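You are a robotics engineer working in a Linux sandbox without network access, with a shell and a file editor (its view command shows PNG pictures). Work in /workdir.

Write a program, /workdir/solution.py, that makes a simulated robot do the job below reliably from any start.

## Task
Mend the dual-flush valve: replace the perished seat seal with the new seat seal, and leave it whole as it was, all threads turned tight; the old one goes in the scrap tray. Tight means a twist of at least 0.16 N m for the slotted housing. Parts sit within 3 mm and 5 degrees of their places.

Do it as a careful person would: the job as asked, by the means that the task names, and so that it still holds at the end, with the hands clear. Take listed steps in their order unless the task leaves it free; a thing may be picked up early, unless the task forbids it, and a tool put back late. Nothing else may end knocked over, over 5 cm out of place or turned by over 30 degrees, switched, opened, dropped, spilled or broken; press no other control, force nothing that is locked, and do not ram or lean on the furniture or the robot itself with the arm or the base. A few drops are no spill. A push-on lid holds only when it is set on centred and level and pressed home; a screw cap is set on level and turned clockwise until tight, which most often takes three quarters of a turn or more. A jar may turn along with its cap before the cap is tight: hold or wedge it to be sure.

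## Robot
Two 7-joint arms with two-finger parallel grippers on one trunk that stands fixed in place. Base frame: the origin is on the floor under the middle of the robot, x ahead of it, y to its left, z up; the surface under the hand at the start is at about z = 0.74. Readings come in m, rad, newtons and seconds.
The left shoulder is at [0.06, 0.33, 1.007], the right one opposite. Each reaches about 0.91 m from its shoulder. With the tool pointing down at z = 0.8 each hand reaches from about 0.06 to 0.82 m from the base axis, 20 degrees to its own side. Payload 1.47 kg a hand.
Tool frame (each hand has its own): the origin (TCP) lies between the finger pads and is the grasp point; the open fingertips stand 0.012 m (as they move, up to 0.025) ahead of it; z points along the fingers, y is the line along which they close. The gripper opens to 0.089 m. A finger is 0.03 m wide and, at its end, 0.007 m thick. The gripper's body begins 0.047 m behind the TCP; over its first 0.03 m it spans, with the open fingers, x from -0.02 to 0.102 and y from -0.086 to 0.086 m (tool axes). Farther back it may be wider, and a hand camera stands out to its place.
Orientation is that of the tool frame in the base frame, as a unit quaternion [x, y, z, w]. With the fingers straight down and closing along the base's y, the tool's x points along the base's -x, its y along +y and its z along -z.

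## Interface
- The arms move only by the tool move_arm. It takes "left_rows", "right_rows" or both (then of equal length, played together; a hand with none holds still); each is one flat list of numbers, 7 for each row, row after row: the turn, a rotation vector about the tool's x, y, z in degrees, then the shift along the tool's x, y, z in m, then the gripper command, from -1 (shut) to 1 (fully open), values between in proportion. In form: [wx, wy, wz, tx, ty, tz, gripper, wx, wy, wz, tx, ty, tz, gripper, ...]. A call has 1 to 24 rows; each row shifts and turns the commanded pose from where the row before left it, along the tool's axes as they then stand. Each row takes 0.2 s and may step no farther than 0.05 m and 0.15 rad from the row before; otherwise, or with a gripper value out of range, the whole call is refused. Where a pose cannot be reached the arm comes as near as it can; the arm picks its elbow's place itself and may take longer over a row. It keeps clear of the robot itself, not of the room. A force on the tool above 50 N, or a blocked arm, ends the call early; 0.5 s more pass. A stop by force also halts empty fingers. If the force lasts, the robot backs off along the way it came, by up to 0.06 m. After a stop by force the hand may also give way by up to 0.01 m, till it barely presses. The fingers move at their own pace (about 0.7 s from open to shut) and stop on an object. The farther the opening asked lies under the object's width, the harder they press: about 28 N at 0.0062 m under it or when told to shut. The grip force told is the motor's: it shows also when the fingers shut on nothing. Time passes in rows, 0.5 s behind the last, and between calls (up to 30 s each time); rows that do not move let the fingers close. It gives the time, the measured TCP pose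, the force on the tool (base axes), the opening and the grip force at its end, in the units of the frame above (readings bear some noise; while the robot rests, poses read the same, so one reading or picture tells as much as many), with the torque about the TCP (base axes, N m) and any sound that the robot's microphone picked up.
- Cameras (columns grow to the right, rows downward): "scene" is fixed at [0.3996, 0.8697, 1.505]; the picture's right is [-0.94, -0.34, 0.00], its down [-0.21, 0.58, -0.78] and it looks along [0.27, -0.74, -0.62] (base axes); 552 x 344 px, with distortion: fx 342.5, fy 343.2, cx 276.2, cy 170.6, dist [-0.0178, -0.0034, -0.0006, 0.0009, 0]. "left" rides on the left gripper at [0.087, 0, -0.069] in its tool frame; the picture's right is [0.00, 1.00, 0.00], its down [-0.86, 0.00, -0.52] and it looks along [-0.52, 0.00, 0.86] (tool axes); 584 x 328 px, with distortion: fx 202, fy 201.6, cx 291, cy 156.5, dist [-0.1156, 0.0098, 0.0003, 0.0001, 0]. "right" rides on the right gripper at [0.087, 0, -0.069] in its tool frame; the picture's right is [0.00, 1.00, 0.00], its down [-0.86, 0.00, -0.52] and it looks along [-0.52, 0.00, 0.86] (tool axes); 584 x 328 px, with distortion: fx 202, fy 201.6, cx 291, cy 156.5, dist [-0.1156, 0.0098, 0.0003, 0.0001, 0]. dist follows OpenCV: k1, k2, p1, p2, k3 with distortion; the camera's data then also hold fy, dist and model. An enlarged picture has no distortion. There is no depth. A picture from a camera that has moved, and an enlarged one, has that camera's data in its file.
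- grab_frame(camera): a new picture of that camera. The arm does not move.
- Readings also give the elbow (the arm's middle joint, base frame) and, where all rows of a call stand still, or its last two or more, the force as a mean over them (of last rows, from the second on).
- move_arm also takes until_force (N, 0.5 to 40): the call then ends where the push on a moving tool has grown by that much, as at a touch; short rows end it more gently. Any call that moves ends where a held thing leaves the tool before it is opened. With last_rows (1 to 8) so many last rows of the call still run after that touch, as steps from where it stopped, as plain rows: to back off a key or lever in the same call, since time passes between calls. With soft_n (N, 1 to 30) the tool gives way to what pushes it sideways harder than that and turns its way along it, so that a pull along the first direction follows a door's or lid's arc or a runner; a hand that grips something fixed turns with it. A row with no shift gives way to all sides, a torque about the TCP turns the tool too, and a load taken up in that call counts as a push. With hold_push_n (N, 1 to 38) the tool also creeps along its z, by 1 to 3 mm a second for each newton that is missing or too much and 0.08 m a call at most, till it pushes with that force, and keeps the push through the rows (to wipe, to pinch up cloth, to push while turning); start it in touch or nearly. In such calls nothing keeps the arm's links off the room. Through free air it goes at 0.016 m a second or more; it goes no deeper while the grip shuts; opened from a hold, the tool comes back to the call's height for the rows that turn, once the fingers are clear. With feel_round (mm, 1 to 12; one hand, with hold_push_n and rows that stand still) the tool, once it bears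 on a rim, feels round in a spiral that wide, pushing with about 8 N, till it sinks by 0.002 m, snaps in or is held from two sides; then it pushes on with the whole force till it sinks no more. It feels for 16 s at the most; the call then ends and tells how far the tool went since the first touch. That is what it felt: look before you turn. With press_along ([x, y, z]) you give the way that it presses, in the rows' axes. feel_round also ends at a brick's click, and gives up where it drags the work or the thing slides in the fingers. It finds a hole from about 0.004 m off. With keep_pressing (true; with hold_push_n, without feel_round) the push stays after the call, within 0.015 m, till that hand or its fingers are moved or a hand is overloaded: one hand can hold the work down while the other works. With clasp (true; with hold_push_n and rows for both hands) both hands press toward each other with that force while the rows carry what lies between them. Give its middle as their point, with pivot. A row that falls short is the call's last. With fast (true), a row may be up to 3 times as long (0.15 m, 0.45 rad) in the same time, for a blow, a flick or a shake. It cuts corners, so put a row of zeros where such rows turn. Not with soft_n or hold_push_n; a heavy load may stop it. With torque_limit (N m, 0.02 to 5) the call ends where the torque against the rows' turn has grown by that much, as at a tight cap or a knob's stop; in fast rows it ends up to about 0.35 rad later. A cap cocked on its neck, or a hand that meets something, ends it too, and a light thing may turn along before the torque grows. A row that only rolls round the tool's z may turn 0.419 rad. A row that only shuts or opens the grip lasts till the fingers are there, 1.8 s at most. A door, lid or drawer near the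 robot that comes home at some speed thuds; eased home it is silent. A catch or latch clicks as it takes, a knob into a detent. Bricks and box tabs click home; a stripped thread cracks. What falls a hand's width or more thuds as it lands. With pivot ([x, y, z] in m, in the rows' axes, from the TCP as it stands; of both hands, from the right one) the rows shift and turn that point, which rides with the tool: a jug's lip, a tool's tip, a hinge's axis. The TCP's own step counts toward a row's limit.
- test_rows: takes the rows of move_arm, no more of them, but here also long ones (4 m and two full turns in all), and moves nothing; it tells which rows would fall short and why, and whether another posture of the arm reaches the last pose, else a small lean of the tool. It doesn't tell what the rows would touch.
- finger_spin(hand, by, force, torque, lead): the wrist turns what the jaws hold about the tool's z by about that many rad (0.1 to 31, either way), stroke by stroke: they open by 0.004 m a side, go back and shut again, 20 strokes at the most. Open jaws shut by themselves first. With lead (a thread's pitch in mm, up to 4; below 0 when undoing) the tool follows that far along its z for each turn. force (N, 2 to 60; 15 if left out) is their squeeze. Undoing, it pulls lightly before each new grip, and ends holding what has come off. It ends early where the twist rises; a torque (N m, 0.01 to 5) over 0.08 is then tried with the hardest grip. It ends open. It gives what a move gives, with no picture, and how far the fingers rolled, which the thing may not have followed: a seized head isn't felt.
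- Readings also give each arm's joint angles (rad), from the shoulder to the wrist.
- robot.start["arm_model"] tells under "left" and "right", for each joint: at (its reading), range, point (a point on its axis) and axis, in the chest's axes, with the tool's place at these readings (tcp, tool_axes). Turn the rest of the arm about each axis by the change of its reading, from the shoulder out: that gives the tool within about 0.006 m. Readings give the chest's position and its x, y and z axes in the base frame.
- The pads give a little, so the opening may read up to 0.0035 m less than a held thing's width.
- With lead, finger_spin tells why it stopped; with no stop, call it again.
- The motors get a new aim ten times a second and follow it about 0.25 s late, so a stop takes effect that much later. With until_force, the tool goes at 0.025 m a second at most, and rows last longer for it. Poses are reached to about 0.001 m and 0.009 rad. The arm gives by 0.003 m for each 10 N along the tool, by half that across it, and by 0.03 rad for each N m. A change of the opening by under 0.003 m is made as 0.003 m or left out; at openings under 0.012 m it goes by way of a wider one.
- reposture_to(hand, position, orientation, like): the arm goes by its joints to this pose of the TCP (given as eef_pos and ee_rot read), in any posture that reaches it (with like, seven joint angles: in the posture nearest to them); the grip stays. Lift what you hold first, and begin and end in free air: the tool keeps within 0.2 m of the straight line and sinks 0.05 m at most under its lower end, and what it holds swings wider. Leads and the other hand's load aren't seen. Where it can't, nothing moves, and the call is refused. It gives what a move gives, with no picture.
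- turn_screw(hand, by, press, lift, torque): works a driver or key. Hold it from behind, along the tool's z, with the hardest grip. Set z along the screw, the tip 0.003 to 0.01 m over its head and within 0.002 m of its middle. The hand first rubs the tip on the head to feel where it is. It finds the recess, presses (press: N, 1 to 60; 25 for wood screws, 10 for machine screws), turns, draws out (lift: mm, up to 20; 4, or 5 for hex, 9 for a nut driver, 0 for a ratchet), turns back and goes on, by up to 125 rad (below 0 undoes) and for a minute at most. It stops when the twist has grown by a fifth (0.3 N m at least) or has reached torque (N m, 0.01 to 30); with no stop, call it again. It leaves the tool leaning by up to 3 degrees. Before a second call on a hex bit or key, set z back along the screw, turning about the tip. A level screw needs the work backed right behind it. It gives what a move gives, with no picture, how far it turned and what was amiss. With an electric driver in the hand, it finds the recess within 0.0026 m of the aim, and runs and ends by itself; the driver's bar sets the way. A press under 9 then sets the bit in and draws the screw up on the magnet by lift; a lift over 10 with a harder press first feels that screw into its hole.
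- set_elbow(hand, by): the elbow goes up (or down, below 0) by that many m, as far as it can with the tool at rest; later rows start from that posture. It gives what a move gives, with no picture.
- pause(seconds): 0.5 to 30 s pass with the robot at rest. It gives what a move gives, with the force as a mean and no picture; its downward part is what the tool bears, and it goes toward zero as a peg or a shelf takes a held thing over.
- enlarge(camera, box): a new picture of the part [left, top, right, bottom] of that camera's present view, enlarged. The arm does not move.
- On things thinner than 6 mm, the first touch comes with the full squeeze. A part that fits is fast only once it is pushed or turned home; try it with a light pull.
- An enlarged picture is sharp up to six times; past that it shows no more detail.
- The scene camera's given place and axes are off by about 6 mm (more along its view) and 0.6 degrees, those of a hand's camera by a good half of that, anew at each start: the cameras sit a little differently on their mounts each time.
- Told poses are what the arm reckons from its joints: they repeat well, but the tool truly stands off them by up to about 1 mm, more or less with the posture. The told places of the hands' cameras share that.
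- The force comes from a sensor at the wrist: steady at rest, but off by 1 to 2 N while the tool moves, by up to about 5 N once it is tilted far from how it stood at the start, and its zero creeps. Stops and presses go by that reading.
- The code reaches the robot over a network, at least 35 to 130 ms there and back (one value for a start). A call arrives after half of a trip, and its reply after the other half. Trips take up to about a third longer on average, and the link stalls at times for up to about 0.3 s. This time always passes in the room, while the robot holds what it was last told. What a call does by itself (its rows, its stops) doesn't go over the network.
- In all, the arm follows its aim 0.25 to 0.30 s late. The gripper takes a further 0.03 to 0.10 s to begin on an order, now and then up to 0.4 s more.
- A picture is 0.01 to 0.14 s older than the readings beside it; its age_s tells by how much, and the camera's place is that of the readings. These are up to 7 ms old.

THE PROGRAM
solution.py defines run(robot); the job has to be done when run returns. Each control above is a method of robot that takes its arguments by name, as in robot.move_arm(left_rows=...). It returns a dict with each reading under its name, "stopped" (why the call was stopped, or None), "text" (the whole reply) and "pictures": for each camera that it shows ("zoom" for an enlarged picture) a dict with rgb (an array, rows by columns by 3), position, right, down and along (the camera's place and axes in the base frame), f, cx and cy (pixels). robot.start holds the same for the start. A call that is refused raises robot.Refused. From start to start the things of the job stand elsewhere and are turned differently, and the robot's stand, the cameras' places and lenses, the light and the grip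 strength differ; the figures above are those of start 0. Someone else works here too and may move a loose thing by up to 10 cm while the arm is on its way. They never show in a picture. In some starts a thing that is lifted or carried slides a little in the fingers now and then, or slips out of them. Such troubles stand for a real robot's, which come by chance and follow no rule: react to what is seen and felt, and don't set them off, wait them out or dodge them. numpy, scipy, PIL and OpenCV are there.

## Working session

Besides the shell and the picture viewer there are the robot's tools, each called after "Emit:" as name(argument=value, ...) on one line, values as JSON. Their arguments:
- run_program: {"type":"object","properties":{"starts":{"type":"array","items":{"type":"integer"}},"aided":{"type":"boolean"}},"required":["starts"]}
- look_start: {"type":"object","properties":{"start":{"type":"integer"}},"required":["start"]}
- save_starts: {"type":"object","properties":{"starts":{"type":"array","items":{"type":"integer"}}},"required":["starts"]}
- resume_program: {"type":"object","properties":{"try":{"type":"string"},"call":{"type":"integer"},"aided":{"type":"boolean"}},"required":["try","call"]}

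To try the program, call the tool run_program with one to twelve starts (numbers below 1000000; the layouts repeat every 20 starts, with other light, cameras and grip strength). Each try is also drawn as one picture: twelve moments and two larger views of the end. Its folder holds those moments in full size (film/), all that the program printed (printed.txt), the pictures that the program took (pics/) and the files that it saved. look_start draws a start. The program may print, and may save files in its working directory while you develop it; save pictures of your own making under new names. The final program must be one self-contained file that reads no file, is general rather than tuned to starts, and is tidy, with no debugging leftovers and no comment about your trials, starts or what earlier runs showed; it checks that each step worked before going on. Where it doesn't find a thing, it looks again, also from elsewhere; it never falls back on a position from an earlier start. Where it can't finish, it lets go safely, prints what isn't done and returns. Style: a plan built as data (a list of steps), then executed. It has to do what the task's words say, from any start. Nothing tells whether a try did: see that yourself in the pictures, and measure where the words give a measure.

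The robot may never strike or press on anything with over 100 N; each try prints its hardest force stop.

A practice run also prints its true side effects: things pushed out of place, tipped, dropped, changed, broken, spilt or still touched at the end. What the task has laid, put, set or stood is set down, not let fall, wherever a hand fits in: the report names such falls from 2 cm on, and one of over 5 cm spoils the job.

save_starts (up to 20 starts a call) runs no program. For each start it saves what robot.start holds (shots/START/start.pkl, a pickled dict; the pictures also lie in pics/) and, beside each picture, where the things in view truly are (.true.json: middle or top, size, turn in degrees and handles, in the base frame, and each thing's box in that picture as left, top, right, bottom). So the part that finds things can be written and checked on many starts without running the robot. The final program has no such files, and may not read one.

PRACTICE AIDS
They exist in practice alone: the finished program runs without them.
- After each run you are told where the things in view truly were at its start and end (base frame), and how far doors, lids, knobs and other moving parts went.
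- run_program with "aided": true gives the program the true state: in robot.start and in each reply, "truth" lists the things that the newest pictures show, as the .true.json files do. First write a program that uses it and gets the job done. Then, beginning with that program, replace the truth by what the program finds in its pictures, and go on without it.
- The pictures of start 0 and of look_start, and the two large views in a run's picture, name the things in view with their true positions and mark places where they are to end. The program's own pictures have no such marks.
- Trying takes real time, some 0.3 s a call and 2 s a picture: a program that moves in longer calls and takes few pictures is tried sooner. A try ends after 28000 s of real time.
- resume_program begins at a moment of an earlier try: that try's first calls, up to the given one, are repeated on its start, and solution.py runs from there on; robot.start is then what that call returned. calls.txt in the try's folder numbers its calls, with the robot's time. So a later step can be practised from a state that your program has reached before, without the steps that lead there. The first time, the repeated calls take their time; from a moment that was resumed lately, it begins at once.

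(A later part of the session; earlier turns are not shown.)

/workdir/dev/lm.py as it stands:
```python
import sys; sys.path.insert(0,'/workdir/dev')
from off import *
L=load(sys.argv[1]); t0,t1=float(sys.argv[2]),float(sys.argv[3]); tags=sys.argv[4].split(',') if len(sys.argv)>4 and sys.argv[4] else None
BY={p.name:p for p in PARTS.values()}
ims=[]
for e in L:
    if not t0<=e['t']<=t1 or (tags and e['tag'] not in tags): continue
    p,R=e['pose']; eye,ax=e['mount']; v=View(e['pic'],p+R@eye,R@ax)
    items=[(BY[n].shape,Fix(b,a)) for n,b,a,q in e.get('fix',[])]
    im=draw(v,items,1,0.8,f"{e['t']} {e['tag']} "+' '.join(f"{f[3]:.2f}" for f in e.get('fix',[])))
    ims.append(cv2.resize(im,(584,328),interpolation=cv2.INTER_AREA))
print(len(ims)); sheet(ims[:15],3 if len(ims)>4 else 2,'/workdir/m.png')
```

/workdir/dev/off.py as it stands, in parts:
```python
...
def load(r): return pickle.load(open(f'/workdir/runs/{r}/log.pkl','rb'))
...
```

```bash
cd /workdir; grep -A45 "# fit the new seal" runs/030_start35/dev.txt | cut -c1-190; echo; grep -A32 "# fit the ballast" runs/030_start26/dev.txt | cut -c1-190; echo;  grep -A14 "# screw" runs/030_start32/dev.txt | cut -c1-250
```

```text
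# fit the new seal t=296.7 call=202
   ! t=296.7 ['test_rows', 'right hand would fall short: row 1 (row 1: the arm is stretched; short by 0.031 m and 0.052 rad; another posture of the arm reaches the last pose)']
   ! t=302.9 ['reposture_to', '']
  spot new seat  t=303.9 q=1.00 tilt=0.0 err=[-1.8, -1.3, 0.0] T=0 yaw=-109.0
  exam new seat  t=303.9 q=0.88 tilt=0.0 err=[-0.2, -1.8, -0.9] T=0 yaw=-109.0
  choose right pick at [0.   0.25] d 0.77 lean 42 swing 8 room 62.1 cost 0.0 spent 1
  near new seat  t=311.9 q=1.00 tilt=0.0 err=[0.3, -0.8, -0.2] T=0 yaw=-109.0
  hand new seat  t=317.8 q=0.82 tilt=1.6 err=[-0.7, 0.2, -2.2] T=1 yaw=-110.0
     slide [0.4, -0.1, -1.5] gap 0.0368 gf 4.8
   ! t=321.6 ['heard: thud', 'stopped in row 7 (right hand): the held thing left the tool; the commanded pose is now the measured one']
Trouble while trying to fit the new seal: stopped in row 7 (right hand): the held thing left the tool; the commanded pose is now the measured one
  LOSS new seat seal t 324.2 hand at [0.    0.017 0.282] now (array([-0.001,  0.084,  0.02 ]), 47) True
Trouble while trying to fit the new seal: the fingers missed the new seat seal
  spot new seat  t=347.1 q=0.55 tilt=90.0 err=[-17.3, -9.4, 18.0] T=46 yaw=-155.0 ax=90
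  exam new seat  t=347.1 NONE true=([0.66, -0.006, 0.76], 46) seen=True
  spot new seat  t=347.1 NONE true=([0.66, -0.006, 0.76], 46) seen=True
  spot new seat  t=348.7 q=0.56 tilt=0.0 err=[-112.0, -354.9, 0.0] T=46 yaw=-155.0
  exam new seat  t=351.4 q=0.85 tilt=0.0 err=[106.9, -363.2, -1.3] T=46 yaw=-155.0
  choose right pick at [ 0.01 -0.29] d 0.61 lean 42 swing 8 room 1.8 cost 0.0 spent 1
  near new seat  t=359.3 NONE true=([0.66, -0.006, 0.76], 46) seen=True
Trouble while trying to fit the new seal: the new seat seal isn't where it seemed to be
  spot new seat  t=366.3 NONE true=([0.66, -0.006, 0.76], 46) seen=True
  spot new seat  t=367.6 q=0.53 tilt=90.0 err=[180.7, -339.1, 4.0] T=46 yaw=-155.0 ax=0
  exam new seat  t=367.6 q=0.81 tilt=0.0 err=[177.9, -337.3, -0.8] T=46 yaw=-155.0
  choose right pick at [ 0.01 -0.3 ] d 0.61 lean 42 swing -15 room 6.7 cost 0.0 spent 2
  near new seat  t=378.9 NONE true=([0.66, -0.006, 0.76], 46) seen=True
Trouble while trying to fit the new seal: the new seat seal isn't where it seemed to be
  spot new seat  t=386.6 NONE true=([0.66, -0.006, 0.76], 46) seen=True
  spot new seat  t=388.1 q=0.57 tilt=0.0 err=[176.7, -341.1, 0.0] T=46 yaw=-155.0
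  exam new seat  t=388.1 q=0.81 tilt=0.0 err=[177.0, -338.4, -0.8] T=46 yaw=-155.0
  choose right pick at [ 0.01 -0.3 ] d 0.61 lean 42 swing -30 room 6.8 cost 0.0 spent 3
  near new seat  t=398.7 NONE true=([0.66, -0.006, 0.76], 46) seen=True
Trouble while trying to fit the new seal: the new seat seal isn't where it seemed to be
  spot new seat  t=407.2 NONE true=([0.66, -0.006, 0.76], 46) seen=True
  spot new seat  t=408.6 q=0.55 tilt=0.0 err=[173.4, -342.8, 0.0] T=46 yaw=-155.0
  exam new seat  t=408.6 q=0.79 tilt=0.0 err=[173.6, -339.3, -0.9] T=46 yaw=-155.0
  choose right pick at [ 0.01 -0.3 ] d 0.61 lean 42 swing 8 room 2.8 cost 0.0 spent 4
  near new seat  t=417.7 NONE true=([0.66, -0.006, 0.76], 46) seen=True
Trouble while trying to fit the new seal: the new seat seal isn't where it seemed to be
  spot new seat  t=425.4 NONE true=([0.66, -0.006, 0.76], 46) seen=True
  spot new seat  t=426.7 q=0.50 tilt=90.0 err=[162.4, -348.0, 20.0] T=46 yaw=-155.0 ax=0
  exam new seat  t=426.7 q=0.81 tilt=0.0 err=[177.6, -337.7, -0.7] T=46 yaw=-155.0
  choose right pick at [ 0.01 -0.3 ] d 0.61 lean 42 swing -15 room 6.9 cost 0.0 spent 5
  near new seat  t=435.5 NONE true=([0.66, -0.006, 0.76], 46) seen=True
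Trouble while trying to fit the new seal: the new seat seal isn't where it seemed to be
  spot new seat  t=442.4 q=0.51 tilt=90.0 err=[100.3, -363.8, 20.0] T=46 yaw=-155.0 ax=0

# fit the ballast ring t=438.5 call=295
  spot ballast r t=443.0 q=1.00 tilt=0.0 err=[0.5, -0.3, -0.1] T=0 yaw=-54.0
  exam ballast r t=443.0 q=1.00 tilt=0.0 err=[1.1, 0.5, -0.9] T=0 yaw=-54.0
  choose right pick at [-0.19  0.28] d 0.45 lean 42 swing 16 room 43.8 cost 0.0 spent 1
  near ballast r t=452.1 NONE true=([0.473, -0.117, 0.746], 0) seen=True
Trouble while trying to fit the ballast ring: the ballast ring isn't where it seemed to be
  spot ballast r t=459.1 q=1.00 tilt=0.0 err=[-0.5, -0.4, -0.1] T=0 yaw=-54.0
  exam ballast r t=459.1 q=1.00 tilt=0.0 err=[0.9, -0.6, -0.9] T=0 yaw=-54.0
  choose right pick at [-0.14  0.23] d 0.47 lean 42 swing 91 room 16.7 cost 0.0 spent 2
  near ballast r t=469.0 q=1.00 tilt=0.0 err=[5.6, -0.2, -1.2] T=0 yaw=-54.0
  hand ballast r t=476.9 q=0.80 tilt=1.2 err=[5.7, 0.0, -0.8] T=0 yaw=-54.0
     slide [0.7, 0.2, 0.5] gap 0.0352 gf 27.9
  hand ballast r t=482.4 q=0.84 tilt=2.0 err=[6.1, 0.0, -1.1] T=0 yaw=-8.0
     slide [1.3, 0.1, 0.1] gap 0.0352 gf 28.2
  hand ballast r t=491.1 q=0.79 tilt=2.0 err=[6.8, -0.3, -1.6] T=0 yaw=-8.0
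     slide [1.5, 0.0, 0.0] gap 0.0352 gf 27.8
  hand ballast r t=497.2 q=0.73 tilt=2.1 err=[6.2, 0.3, -1.5] T=0 yaw=-8.0
     slide [1.4, -0.0, 0.1] gap 0.0352 gf 27.6
Trouble while trying to fit the ballast ring: the ballast ring catches on its way down
  LOSS ballast ring t 505.2 hand at [-0.001  0.001  0.238] now (array([-0.007,  0.003,  0.245]), 1) True
  hand ballast r t=509.7 q=0.82 tilt=3.1 err=[7.0, 0.1, -1.6] T=0 yaw=-8.0
     slide [1.4, 0.0, -0.2] gap 0.0352 gf 27.7
  choose right lay at [-0.19  0.28] d 0.45 lean 45 swing 16 room 46.7 cost 0.033 spent 1
  spot ballast r t=529.4 q=1.00 tilt=0.0 err=[0.1, -0.8, -0.1] T=0 yaw=29.0
  exam ballast r t=529.4 q=1.00 tilt=0.0 err=[1.0, -0.5, -0.8] T=0 yaw=29.0
  choose right pick at [-0.19  0.28] d 0.45 lean 42 swing 16 room 45.3 cost 0.0 spent 1
  near ballast r t=537.7 q=0.93 tilt=0.0 err=[0.9, 0.0, 0.2] T=0 yaw=29.0
  hand ballast r t=544.8 q=0.92 tilt=0.4 err=[1.6, 0.2, 0.5] T=0 yaw=29.0
     slide [0.9, 0.0, 0.0] gap 0.0352 gf 28.0
  hand ballast r t=551.0 q=0.86 tilt=0.1 err=[0.2, -0.2, 0.5] T=0 yaw=-8.0
     slide [0.4, 0.1, 0.2] gap 0.0352 gf 28.3
  down 0.5 [-0.7  0.5  1. ] stops 1
  seat ballast r t=565.9 q=0.89 tilt=1.2 err=[0.3, -0.0, -1.5] T=0 yaw=-8.0

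# screw the housing tight t=637.5 call=437
  palm -47.4 [0.03, 1.03, 0.38, 0.59, 2.81, -1.54, 0.39]
   ! t=648.9 ['left hand out of reach, approached as far as the arm can: row 9 (row 9: joint 5, 6, 7 at its end (1 is at the shoulder); short by 0.001 m and 0.192 rad)']
Trouble while trying to screw the housing tight: a pose was out of reach
  unstraddle wound -158.5 T [0.07 0.07 0.  ] grips 0
   ! t=664.5 ['left hand out of reach, approached as far as the arm can: row 10 (row 10: joint 6 at its end (1 is at the shoulder); short by 0.004 m and 0.0 rad)']
Trouble while trying to screw the housing tight: a pose was out of reach
  unstraddle wound 0.0 T [ 0.05  0.06 -0.01] grips 0
   ! t=676.5 ['left hand out of reach, approached as far as the arm can: row 10 (row 10: joint 6 at its end (1 is at the shoulder); short by 0.006 m and 0.0 rad)']
Trouble while trying to screw the housing tight: a pose was out of reach
  unstraddle wound 0.0 T [0.04 0.02 0.  ] grips 0
   ! t=689.1 ['left hand out of reach, approached as far as the arm can: row 11 (row 11: joint 6 at its end (1 is at the shoulder); short by 0.006 m and 0.0 rad)']
Trouble while trying to screw the housing tight: a pose was out of reach
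  unstraddle wound 0.0 T [ 0.01  0.04 -0.01] grips 0
   ! t=701.6 ['left hand out of reach, approached as far as the arm can: row 10 (row 10: joint 6 at its end (1 is at the shoulder); short by 0.007 m and 0.0 rad)']
```

```bash
cd /workdir; grep -h "near ballast" runs/029*/dev.txt | cut -c1-100 | head -24; grep -n "RING_FACE" dev/p1_v1.py dev/p2_v1.py runs/029_start24/solution.py | cut -c1-220; python3 dev/lm.py 030_start27 196 232 ; cp m.png m1.png;  python3 dev/lm.py 030_start27 394 421; cp m.png m2.png; python3 dev/lm.py 030_start35 320 352
```

```text
  near ballast r t=197.1 q=0.85 tilt=0.0 err=[1.4, 0.1, -0.8] T=0 yaw=-121.0
  near ballast r t=456.1 q=0.89 tilt=0.0 err=[1.5, 0.2, -0.6] T=0 yaw=-121.0
  near ballast r t=192.8 q=0.96 tilt=0.0 err=[0.3, -0.6, 0.5] T=0 yaw=-134.0
  near ballast r t=450.1 q=0.93 tilt=0.0 err=[0.6, -1.0, 0.7] T=0 yaw=-134.0
  near ballast r t=198.1 q=0.93 tilt=0.0 err=[0.4, 0.2, 0.0] T=0 yaw=-46.0
  near ballast r t=460.8 q=0.93 tilt=0.0 err=[0.5, 0.3, 0.1] T=0 yaw=-46.0
  near ballast r t=190.7 q=0.82 tilt=0.0 err=[0.4, -0.8, 0.4] T=0 yaw=-121.0
  near ballast r t=201.9 q=0.96 tilt=0.0 err=[0.6, 1.2, 0.5] T=0 yaw=-81.0
  near ballast r t=480.9 q=0.96 tilt=0.0 err=[1.2, 1.2, 0.6] T=0 yaw=-81.0
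  near ballast r t=191.3 q=0.86 tilt=0.0 err=[0.5, 1.5, -0.3] T=0 yaw=-52.0
  near ballast r t=647.5 q=0.84 tilt=0.0 err=[0.3, 1.0, -0.3] T=0 yaw=-52.0
  near ballast r t=191.0 q=0.82 tilt=0.0 err=[0.6, 0.5, -0.4] T=0 yaw=-125.0
  near ballast r t=442.1 q=0.77 tilt=0.0 err=[1.0, 0.4, -0.4] T=0 yaw=-125.0
  near ballast r t=203.6 q=0.83 tilt=0.0 err=[0.2, -0.5, 0.6] T=0 yaw=-128.0
  near ballast r t=468.0 q=0.82 tilt=0.0 err=[0.1, -0.4, 0.1] T=0 yaw=-128.0
  near ballast r t=192.6 q=0.70 tilt=0.0 err=[1.2, -0.7, 0.1] T=0 yaw=-50.0
  near ballast r t=206.1 q=0.93 tilt=0.0 err=[1.0, -0.4, -0.6] T=0 yaw=-74.0
  near ballast r t=479.4 q=0.96 tilt=0.0 err=[1.4, -0.4, -0.7] T=0 yaw=-74.0
  near ballast r t=196.7 q=0.93 tilt=0.0 err=[0.9, 0.6, -0.5] T=0 yaw=-56.0
  near ballast r t=459.3 q=0.96 tilt=0.0 err=[0.5, 0.8, -0.5] T=0 yaw=-56.0
  near ballast r t=186.8 q=0.96 tilt=0.0 err=[0.3, -0.7, -0.5] T=0 yaw=-86.0
  near ballast r t=439.2 q=0.96 tilt=0.0 err=[0.0, -0.6, -0.4] T=0 yaw=-86.0
dev/p1_v1.py:353:RING_FACE = Shape(((0.018, 0.0115, 0.012, 0.0, 0.0),), bore=0.0125)  # its sides only mirror the table
dev/p2_v1.py:383:        found = match(view, RING_FACE if part is RING else part.shape, part.colour, grid, slack=0.003)
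dev/p2_v1.py:414:        frame, shape = level_axes(self.arm.axes), RING_FACE if part is RING else part.shape
runs/029_start24/solution.py:353:RING_FACE = Shape(((0.018, 0.0115, 0.012, 0.0, 0.0),), bore=0.0125)  # its sides only mirror the table
runs/029_start24/solution.py:745:        found = match(view, RING_FACE if part is RING else part.shape, part.colour, grid, slack=0.003)
runs/029_start24/solution.py:776:        frame, shape = level_axes(self.arm.axes), RING_FACE if part is RING else part.shape
5
6
7
```

View /workdir/m1.png

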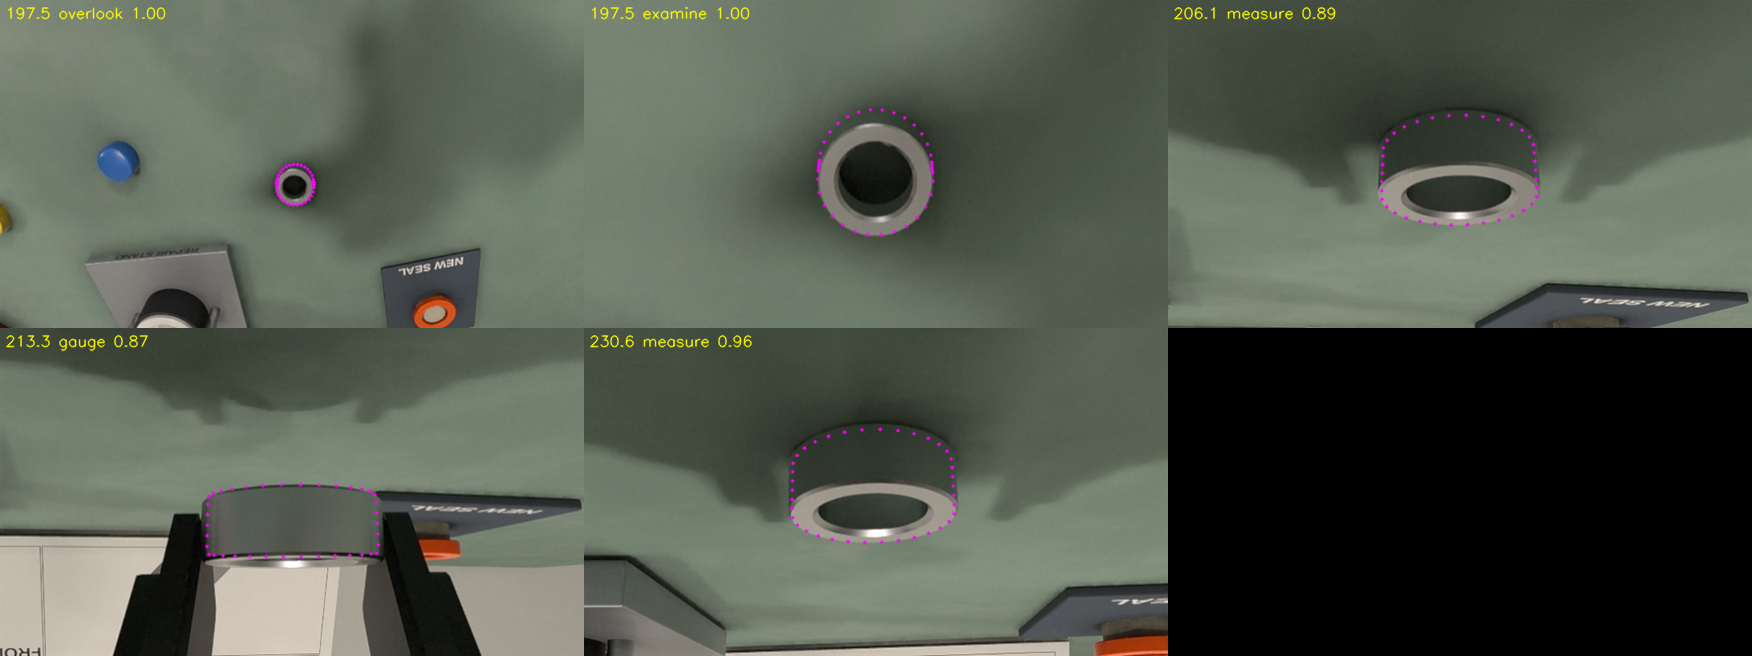

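View /workdir/m2.png

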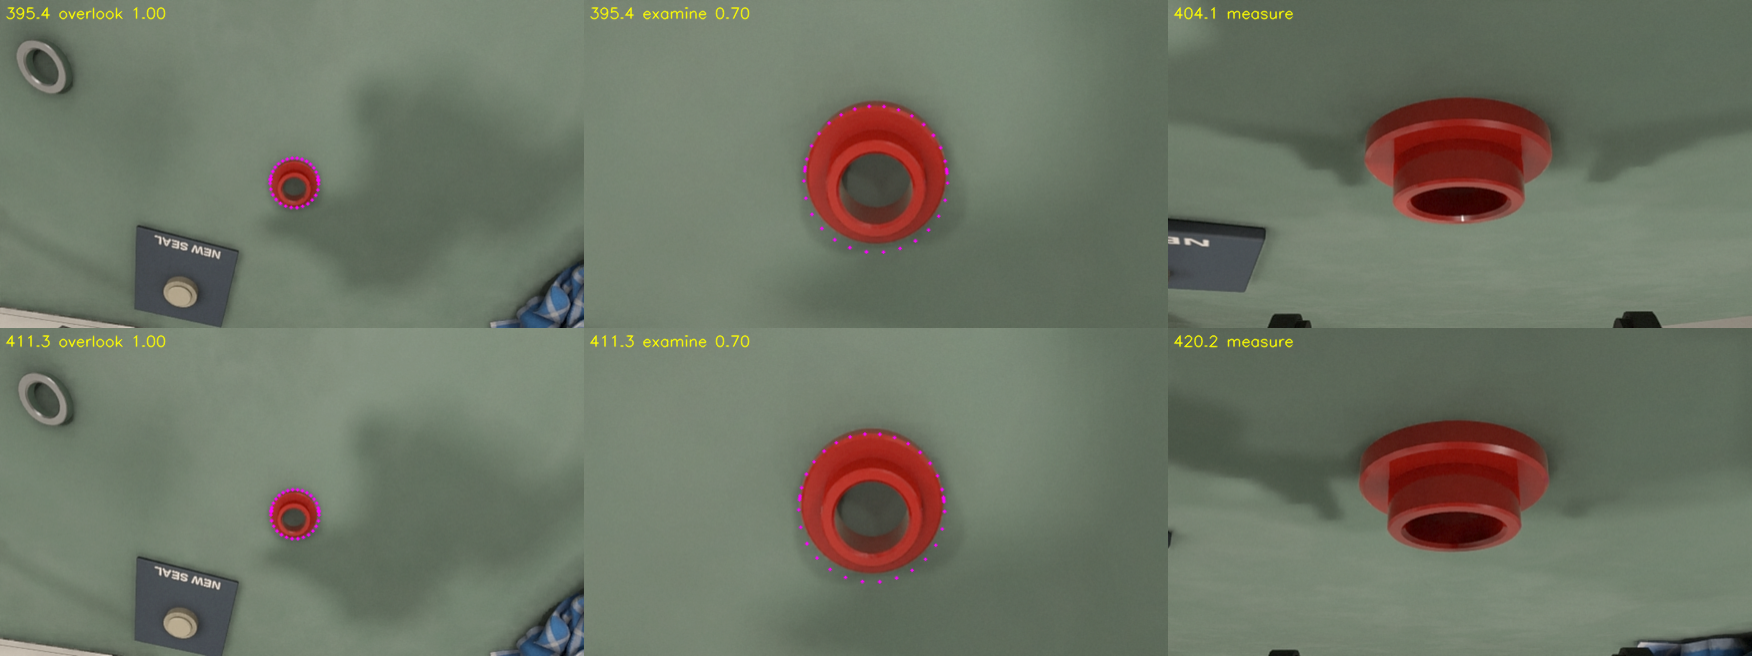

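View /workdir/m.png

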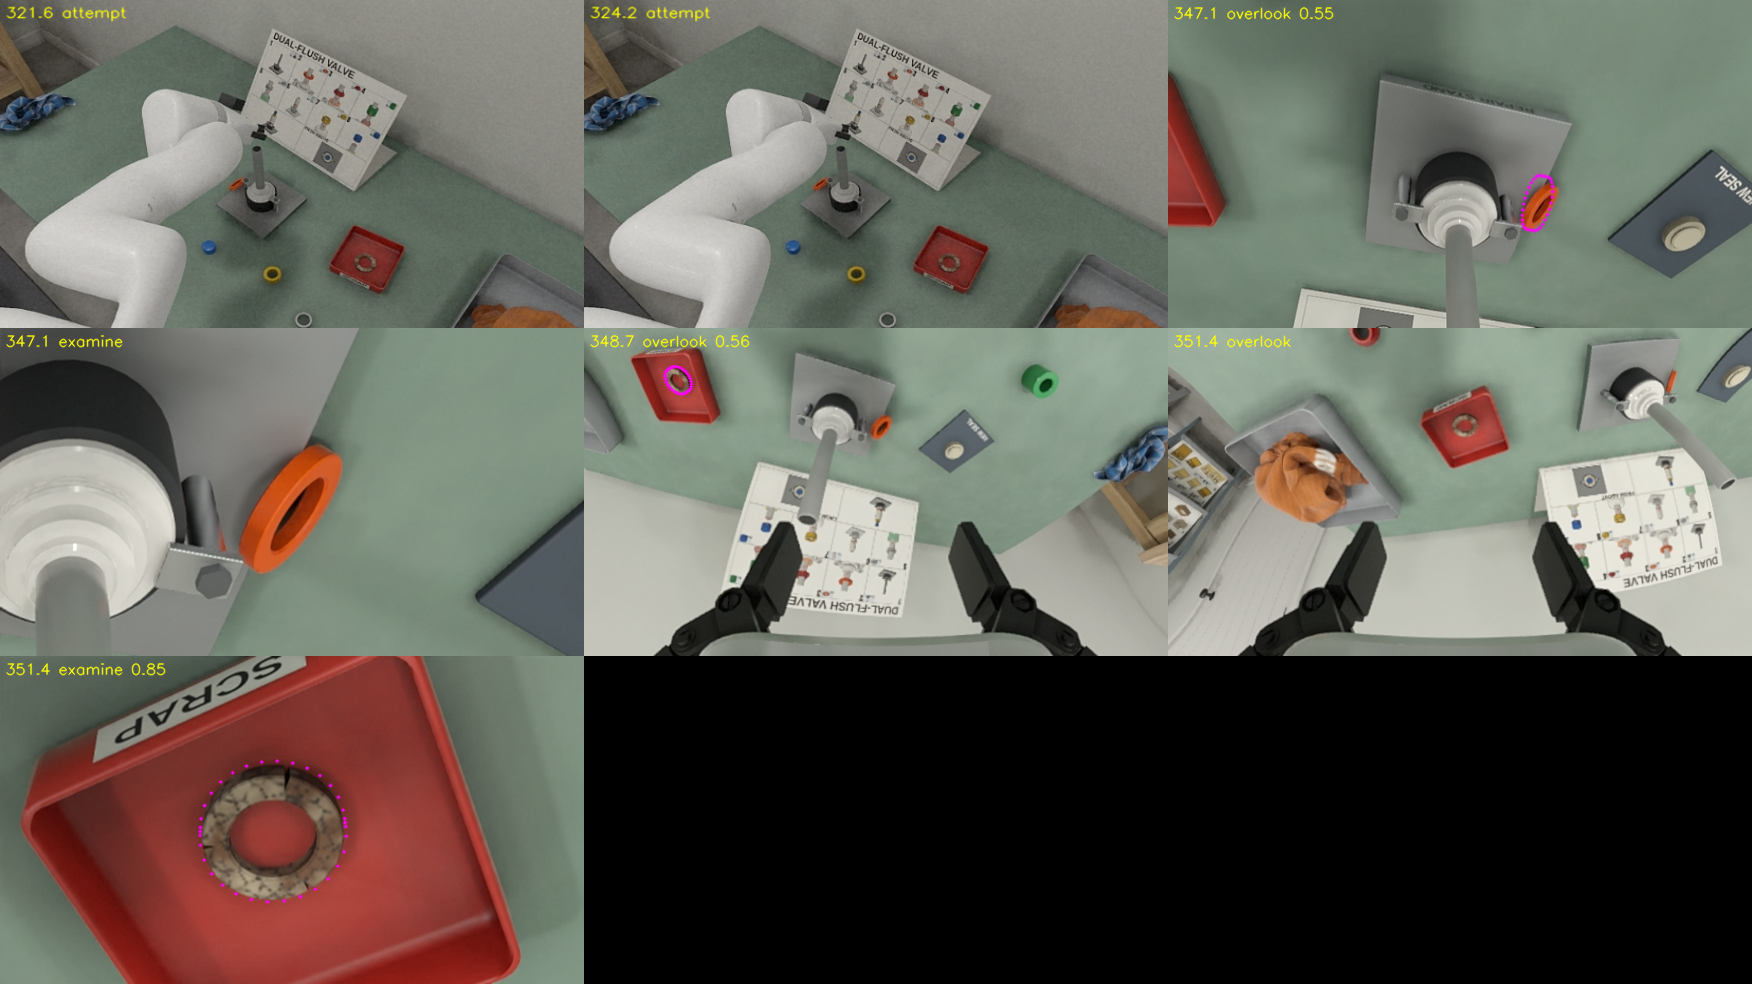

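```bash
cd /workdir; cat > dev/joints.py <<'E'
import pickle,sys,numpy as np
from scipy.spatial.transform import Rotation as R
C=pickle.load(open(f'/workdir/runs/{sys.argv[1]}/calls.pkl','rb')); side=sys.argv[2]; t0,t1=float(sys.argv[3]),float(sys.argv[4]); last=None
for n,step,k,r in C:
    if 't' in r and t0<=r['t']<=t1 and side+'_joint angles' in r:
        j=np.array(r[side+'_joint angles'])
        if last is None or np.abs(j-last).max()>0.25:
            A=R.from_quat(r[side+'_ee_rot']).as_matrix()
            print(r['t'],n[:5],step[:18],r[side+'_eef_pos'],'lean',round(np.degrees(np.arctan2(-A[2,0],-A[2,2]))),j.round(2).tolist(),'elbow',r[side+'_elbow']); last=j
E
python3 dev/joints.py 030_start32 left 0 660 | cut -c1-170 | head -70
```

```text
1.9 move_ find the valve, th [0.3598, 0.4294, 1.1702] lean 0 [1.08, -0.86, -0.7, 1.86, -0.56, 1.95, -2.03] elbow [-0.0022, 0.5179, 1.2289]
9.6 move_ find the valve, th [0.4324, 0.263, 1.0444] lean 3 [1.51, -0.82, -0.93, 2.16, -0.66, 1.52, -2.37] elbow [0.09, 0.525, 1.2301]
12.0 move_ find the valve, th [0.5162, 0.2473, 1.0696] lean 42 [1.32, -0.77, -0.8, 2.41, -1.24, 1.01, -1.9] elbow [0.0521, 0.5121, 1.2431]
14.5 move_ find the valve, th [0.5619, 0.2536, 1.0082] lean 42 [1.44, -0.6, -1.09, 2.38, -1.37, 0.79, -1.83] elbow [0.0859, 0.4811, 1.2622]
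22.5 move_ take off the top c [0.6047, 0.2594, 0.9947] lean 42 [1.62, -0.5, -1.34, 2.26, -1.38, 0.67, -1.84] elbow [0.1179, 0.4569, 1.2699]
28.8 move_ take off the top c [0.4846, 0.1018, 1.0471] lean 43 [1.58, -0.66, -0.87, 2.42, -1.27, 0.82, -1.93] elbow [0.101, 0.4841, 1.259]
30.2 move_ take off the top c [0.4852, 0.1015, 0.9183] lean 43 [1.68, -0.35, -1.19, 2.52, -1.67, 0.45, -1.48] elbow [0.118, 0.4071, 1.289]
35.7 move_ take off the top c [0.4843, 0.1015, 0.7996] lean 43 [2.4, -0.56, -1.92, 2.49, -2.21, 0.65, -1.06] elbow [0.2192, 0.4082, 1.2459]
44.7 move_ take off the stop  [0.4842, 0.1028, 1.0459] lean 43 [1.55, -0.65, -0.86, 2.43, -1.26, 0.8, -1.93] elbow [0.097, 0.482, 1.2608]
47.4 move_ take off the stop  [0.5465, 0.2518, 0.9751] lean 42 [1.4, -0.58, -1.11, 2.46, -1.47, 0.72, -1.7] elbow [0.0829, 0.4769, 1.2652]
52.0 move_ take off the stop  [0.6063, 0.2596, 0.9561] lean 42 [1.73, -0.43, -1.52, 2.28, -1.48, 0.56, -1.71] elbow [0.131, 0.44, 1.275]
56.3 move_ take off the stop  [0.6057, 0.2593, 1.0275] lean 42 [1.56, -0.51, -1.24, 2.22, -1.29, 0.72, -1.92] elbow [0.1081, 0.4581, 1.2709]
59.4 move_ take off the stop  [0.4666, 0.4187, 1.0475] lean 42 [0.91, -1.01, -0.76, 2.59, -1.32, 1.12, -1.91] elbow [-0.052, 0.5309, 1.1962]
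61.0 move_ take off the stop  [0.4667, 0.418, 0.9169] lean 42 [0.95, -0.87, -1.1, 2.75, -1.73, 0.88, -1.6] elbow [-0.0249, 0.5271, 1.213]
66.4 move_ take off the stop  [0.467, 0.4188, 0.799] lean 42 [1.32, -0.78, -1.64, 2.73, -2.24, 0.86, -1.2] elbow [0.0601, 0.544, 1.213]
75.0 move_ unscrew the housin [0.4669, 0.4188, 1.0453] lean 42 [0.88, -0.99, -0.75, 2.59, -1.31, 1.08, -1.92] elbow [-0.0549, 0.5251, 1.2001]
76.8 move_ unscrew the housin [0.5429, 0.2498, 1.0457] lean 30 [1.4, -0.6, -0.98, 2.24, -0.96, 0.98, -2.12] elbow [0.0798, 0.475, 1.266]
78.7 move_ unscrew the housin [0.5611, 0.253, 0.9426] lean 0 [2.09, -0.59, -1.71, 1.9, -0.62, 1.22, -2.39] elbow [0.188, 0.4511, 1.247]
88.9 move_ unscrew the housin [0.6106, 0.2607, 0.9347] lean 0 [2.31, -0.65, -1.92, 1.7, -0.65, 1.25, -2.01] elbow [0.226, 0.4391, 1.229]
92.1 move_ unscrew the housin [0.6099, 0.2594, 0.936] lean 0 [2.63, -0.4, -2.39, 1.73, -0.29, 1.13, 1.62] elbow [0.2079, 0.3719, 1.2618]
97.6 move_ unscrew the housin [0.6112, 0.2608, 0.9337] lean 0 [2.24, -0.89, -1.69, 1.68, -0.89, 1.41, -2.32] elbow [0.2439, 0.479, 1.1869]
102.2 move_ unscrew the housin [0.6109, 0.2607, 0.9339] lean 0 [2.25, -0.82, -1.74, 1.68, -0.83, 1.36, -1.9] elbow [0.239, 0.4689, 1.1991]
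105.0 move_ unscrew the housin [0.6099, 0.2594, 0.9354] lean 0 [2.63, -0.4, -2.4, 1.73, -0.29, 1.13, 1.62] elbow [0.2079, 0.372, 1.2618]
110.0 move_ unscrew the housin [0.6107, 0.2611, 0.9342] lean 0 [2.24, -0.88, -1.69, 1.68, -0.89, 1.4, -2.31] elbow [0.2441, 0.479, 1.188]
114.6 move_ unscrew the housin [0.6106, 0.2606, 0.9346] lean 0 [2.25, -0.82, -1.75, 1.68, -0.83, 1.36, -1.89] elbow [0.239, 0.4691, 1.2001]
117.4 move_ unscrew the housin [0.6103, 0.2595, 0.9357] lean 0 [2.63, -0.4, -2.39, 1.73, -0.29, 1.13, 1.63] elbow [0.2081, 0.3719, 1.262]
123.5 move_ unscrew the housin [0.6108, 0.2605, 0.9434] lean 0 [2.24, -0.87, -1.68, 1.66, -0.88, 1.42, -2.31] elbow [0.243, 0.477, 1.19]
126.3 move_ unscrew the housin [0.5316, 0.2475, 0.9632] lean 42 [1.48, -0.7, -1.13, 2.51, -1.56, 0.84, -1.66] elbow [0.0913, 0.5058, 1.2449]
134.2 move_ take off the housi [0.6081, 0.2599, 0.9152] lean 42 [1.88, -0.65, -1.62, 2.28, -1.72, 0.73, -1.6] elbow [0.1641, 0.4841, 1.2401]
140.9 move_ take off the housi [0.6064, 0.2597, 1.1029] lean 42 [1.62, -0.66, -1.12, 2.08, -1.24, 1.0, -2.04] elbow [0.115, 0.488, 1.2529]
145.2 move_ take off the housi [0.3482, -0.0571, 1.1241] lean 42 [1.96, -0.65, -0.72, 2.26, -1.03, 0.94, -2.13] elbow [0.1468, 0.4519, 1.264]
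146.6 move_ take off the housi [0.3492, -0.0573, 0.9936] lean 42 [1.91, -0.5, -0.9, 2.49, -1.3, 0.59, -1.85] elbow [0.1361, 0.421, 1.2801]
152.2 move_ take off the housi [0.3494, -0.0579, 0.8745] lean 42 [1.93, 0.04, -1.09, 2.44, -1.9, 0.11, -1.08] elbow [0.0909, 0.2809, 1.299]
155.8 move_ take off the housi [0.3504, -0.0584, 0.8455] lean 42 [1.74, 0.18, -0.87, 2.36, -2.26, 0.06, -0.62] elbow [0.0851, 0.239, 1.289]
159.9 move_ take off the housi [0.3057, -0.0241, 0.8549] lean 42 [1.82, -0.15, -0.91, 2.63, -2.0, 0.3, -1.01] elbow [0.103, 0.3321, 1.3019]
161.7 move_ take off the balla [0.3047, -0.0239, 1.0463] lean 42 [1.76, -0.73, -0.6, 2.57, -1.12, 0.81, -1.97] elbow [0.121, 0.485, 1.2539]
164.5 move_ take off the balla [0.5477, 0.2505, 1.0461] lean 42 [1.4, -0.7, -0.96, 2.37, -1.32, 0.92, -1.88] elbow [0.0751, 0.5009, 1.2501]
165.7 move_ take off the balla [0.5449, 0.251, 0.9348] lean 42 [1.5, -0.53, -1.25, 2.48, -1.61, 0.66, -1.57] elbow [0.0999, 0.4679, 1.2679]
170.1 move_ take off the balla [0.6056, 0.2596, 0.9147] lean 42 [1.88, -0.5, -1.68, 2.29, -1.68, 0.58, -1.57] elbow [0.1541, 0.4519, 1.2611]
175.5 move_ take off the balla [0.6056, 0.2603, 1.027] lean 42 [1.58, -0.55, -1.25, 2.22, -1.32, 0.75, -1.91] elbow [0.1107, 0.4681, 1.266]
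179.2 move_ take off the balla [0.4259, 0.5566, 1.0469] lean 42 [0.7, -1.06, -0.84, 2.54, -1.39, 1.2, -1.88] elbow [-0.0972, 0.5131, 1.1811]
180.6 move_ take off the balla [0.4281, 0.5564, 0.9174] lean 42 [0.74, -0.98, -1.19, 2.7, -1.78, 1.01, -1.62] elbow [-0.0779, 0.5238, 1.1861]
186.1 move_ take off the balla [0.4284, 0.5566, 0.7981] lean 42 [1.02, -0.96, -1.67, 2.7, -2.24, 0.98, -1.31] elbow [-0.0219, 0.5641, 1.1721]
194.4 move_ take off the float [0.4285, 0.5564, 1.0457] lean 42 [0.68, -1.02, -0.83, 2.54, -1.38, 1.17, -1.88] elbow [-0.096, 0.507, 1.189]
197.1 move_ take off the float [0.5473, 0.2505, 1.0459] lean 42 [1.32, -0.63, -0.92, 2.37, -1.26, 0.85, -1.9] elbow [0.064, 0.482, 1.2629]
198.5 move_ take off the float [0.5464, 0.2503, 0.9099] lean 42 [1.48, -0.29, -1.31, 2.48, -1.63, 0.44, -1.45] elbow [0.104, 0.4058, 1.291]
200.3 move_ take off the float [0.5473, 0.2509, 0.8815] lean 42 [1.76, -0.18, -1.62, 2.46, -1.76, 0.34, -1.28] elbow [0.1221, 0.3751, 1.295]
203.4 move_ take off the float [0.6059, 0.2598, 0.882] lean 42 [2.06, -0.46, -1.89, 2.28, -1.78, 0.52, -1.44] elbow [0.1711, 0.433, 1.263]
209.6 move_ take off the float [0.6054, 0.2607, 1.0338] lean 42 [1.47, -0.43, -1.19, 2.22, -1.2, 0.66, -1.97] elbow [0.0981, 0.4379, 1.2821]
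213.4 move_ take off the float [0.4863, 0.002, 1.0549] lean 42 [1.75, -0.38, -0.96, 2.25, -1.03, 0.62, -2.08] elbow [0.1171, 0.4021, 1.29]
215.0 move_ take off the float [0.4866, 0.002, 0.9228] lean 42 [1.73, 0.08, -1.17, 2.37, -1.21, 0.07, -1.73] elbow [0.1, 0.278, 1.297]
220.4 move_ take off the float [0.4874, 0.0016, 0.8041] lean 42 [1.73, 0.89, -1.26, 2.37, -0.91, -0.59, -1.56] elbow [0.071, 0.0869, 1.1779]
229.6 move_ take off the lift  [0.4868, 0.0025, 1.0455] lean 42 [1.73, -0.35, -0.97, 2.26, -1.04, 0.58, -2.06] elbow [0.1149, 0.396, 1.2919]
231.7 move_ take off the lift  [0.5461, 0.2499, 1.047] lean 42 [1.31, -0.62, -0.91, 2.37, -1.24, 0.84, -1.91] elbow [0.062, 0.481, 1.2639]
233.2 move_ take off the lift  [0.5476, 0.2504, 0.9102] lean 42 [1.46, -0.26, -1.3, 2.47, -1.61, 0.4, -1.46] elbow [0.1031, 0.396, 1.294]
235.7 move_ take off the lift  [0.5467, 0.2503, 0.8654] lean 42 [1.9, -0.27, -1.74, 2.45, -1.86, 0.42, -1.22] elbow [0.137, 0.3961, 1.287]
245.2 move_ take off the lift  [0.6044, 0.2607, 1.0339] lean 42 [1.46, -0.42, -1.18, 2.23, -1.19, 0.65, -1.98] elbow [0.097, 0.4372, 1.2822]
250.3 move_ take off the lift  [0.35, 0.6564, 1.0507] lean 41 [0.46, -1.07, -0.85, 2.51, -1.4, 1.24, -1.89] elbow [-0.1388, 0.4721, 1.177]
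252.5 move_ take off the lift  [0.3487, 0.6565, 0.924] lean 41 [0.47, -1.03, -1.19, 2.69, -1.76, 1.05, -1.66] elbow [-0.1328, 0.4842, 1.173]
257.9 move_ take off the lift  [0.3485, 0.6562, 0.8045] lean 41 [0.7, -1.01, -1.64, 2.7, -2.22, 1.01, -1.37] elbow [-0.0969, 0.5321, 1.1592]
266.5 move_ lay the perished s [0.3483, 0.6538, 1.0457] lean 41 [0.43, -1.06, -0.85, 2.53, -1.4, 1.21, -1.88] elbow [-0.1409, 0.4649, 1.1798]
270.4 move_ lay the perished s [0.5484, 0.2536, 1.0447] lean 42 [1.2, -0.55, -0.86, 2.38, -1.19, 0.76, -1.94] elbow [0.0519, 0.4611, 1.274]
271.9 move_ lay the perished s [0.5469, 0.2498, 0.9113] lean 42 [1.27, -0.16, -1.13, 2.47, -1.57, 0.31, -1.44] elbow [0.0981, 0.369, 1.3001]
276.1 move_ lay the perished s [0.5464, 0.2496, 0.8426] lean 42 [1.02, 0.22, -0.92, 2.34, -2.17, 0.07, -0.64] elbow [0.1461, 0.2691, 1.285]
283.9 move_ lay the perished s [0.6069, 0.2594, 1.1064] lean 42 [1.24, 0.64, -1.65, 1.51, -2.34, -0.95, -0.25] elbow [0.1649, 0.1852, 1.245]
293.5 move_ lay the perished s [0.5091, 0.7152, 1.0451] lean 43 [0.3, 0.69, -1.48, 1.56, -2.24, -0.78, -0.3] elbow [0.2561, 0.325, 1.231]
294.9 move_ lay the perished s [0.5066, 0.7149, 0.9156] lean 44 [0.22, 0.6, -1.19, 1.89, -2.1, -0.38, -0.55] elbow [0.2469, 0.3371, 1.2392]
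300.3 move_ lay the perished s [0.5063, 0.7162, 0.7963] lean 44 [-0.4, 0.53, -0.36, 1.96, -2.32, 0.07, -0.5] elbow [0.228, 0.4221, 1.2352]
308.9 move_ lay the perished s [0.5068, 0.7151, 1.0457] lean 43 [0.3, 0.72, -1.53, 1.58, -2.18, -0.82, -0.35] elbow [0.261, 0.3221, 1.226]
314.0 repos lay the perished s [0.5423, 0.0723, 1.1055] lean 16 [0.86, 0.02, -0.35, 1.71, -0.05, 1.14, -2.94] elbow [0.1091, 0.3011, 1.299]
```

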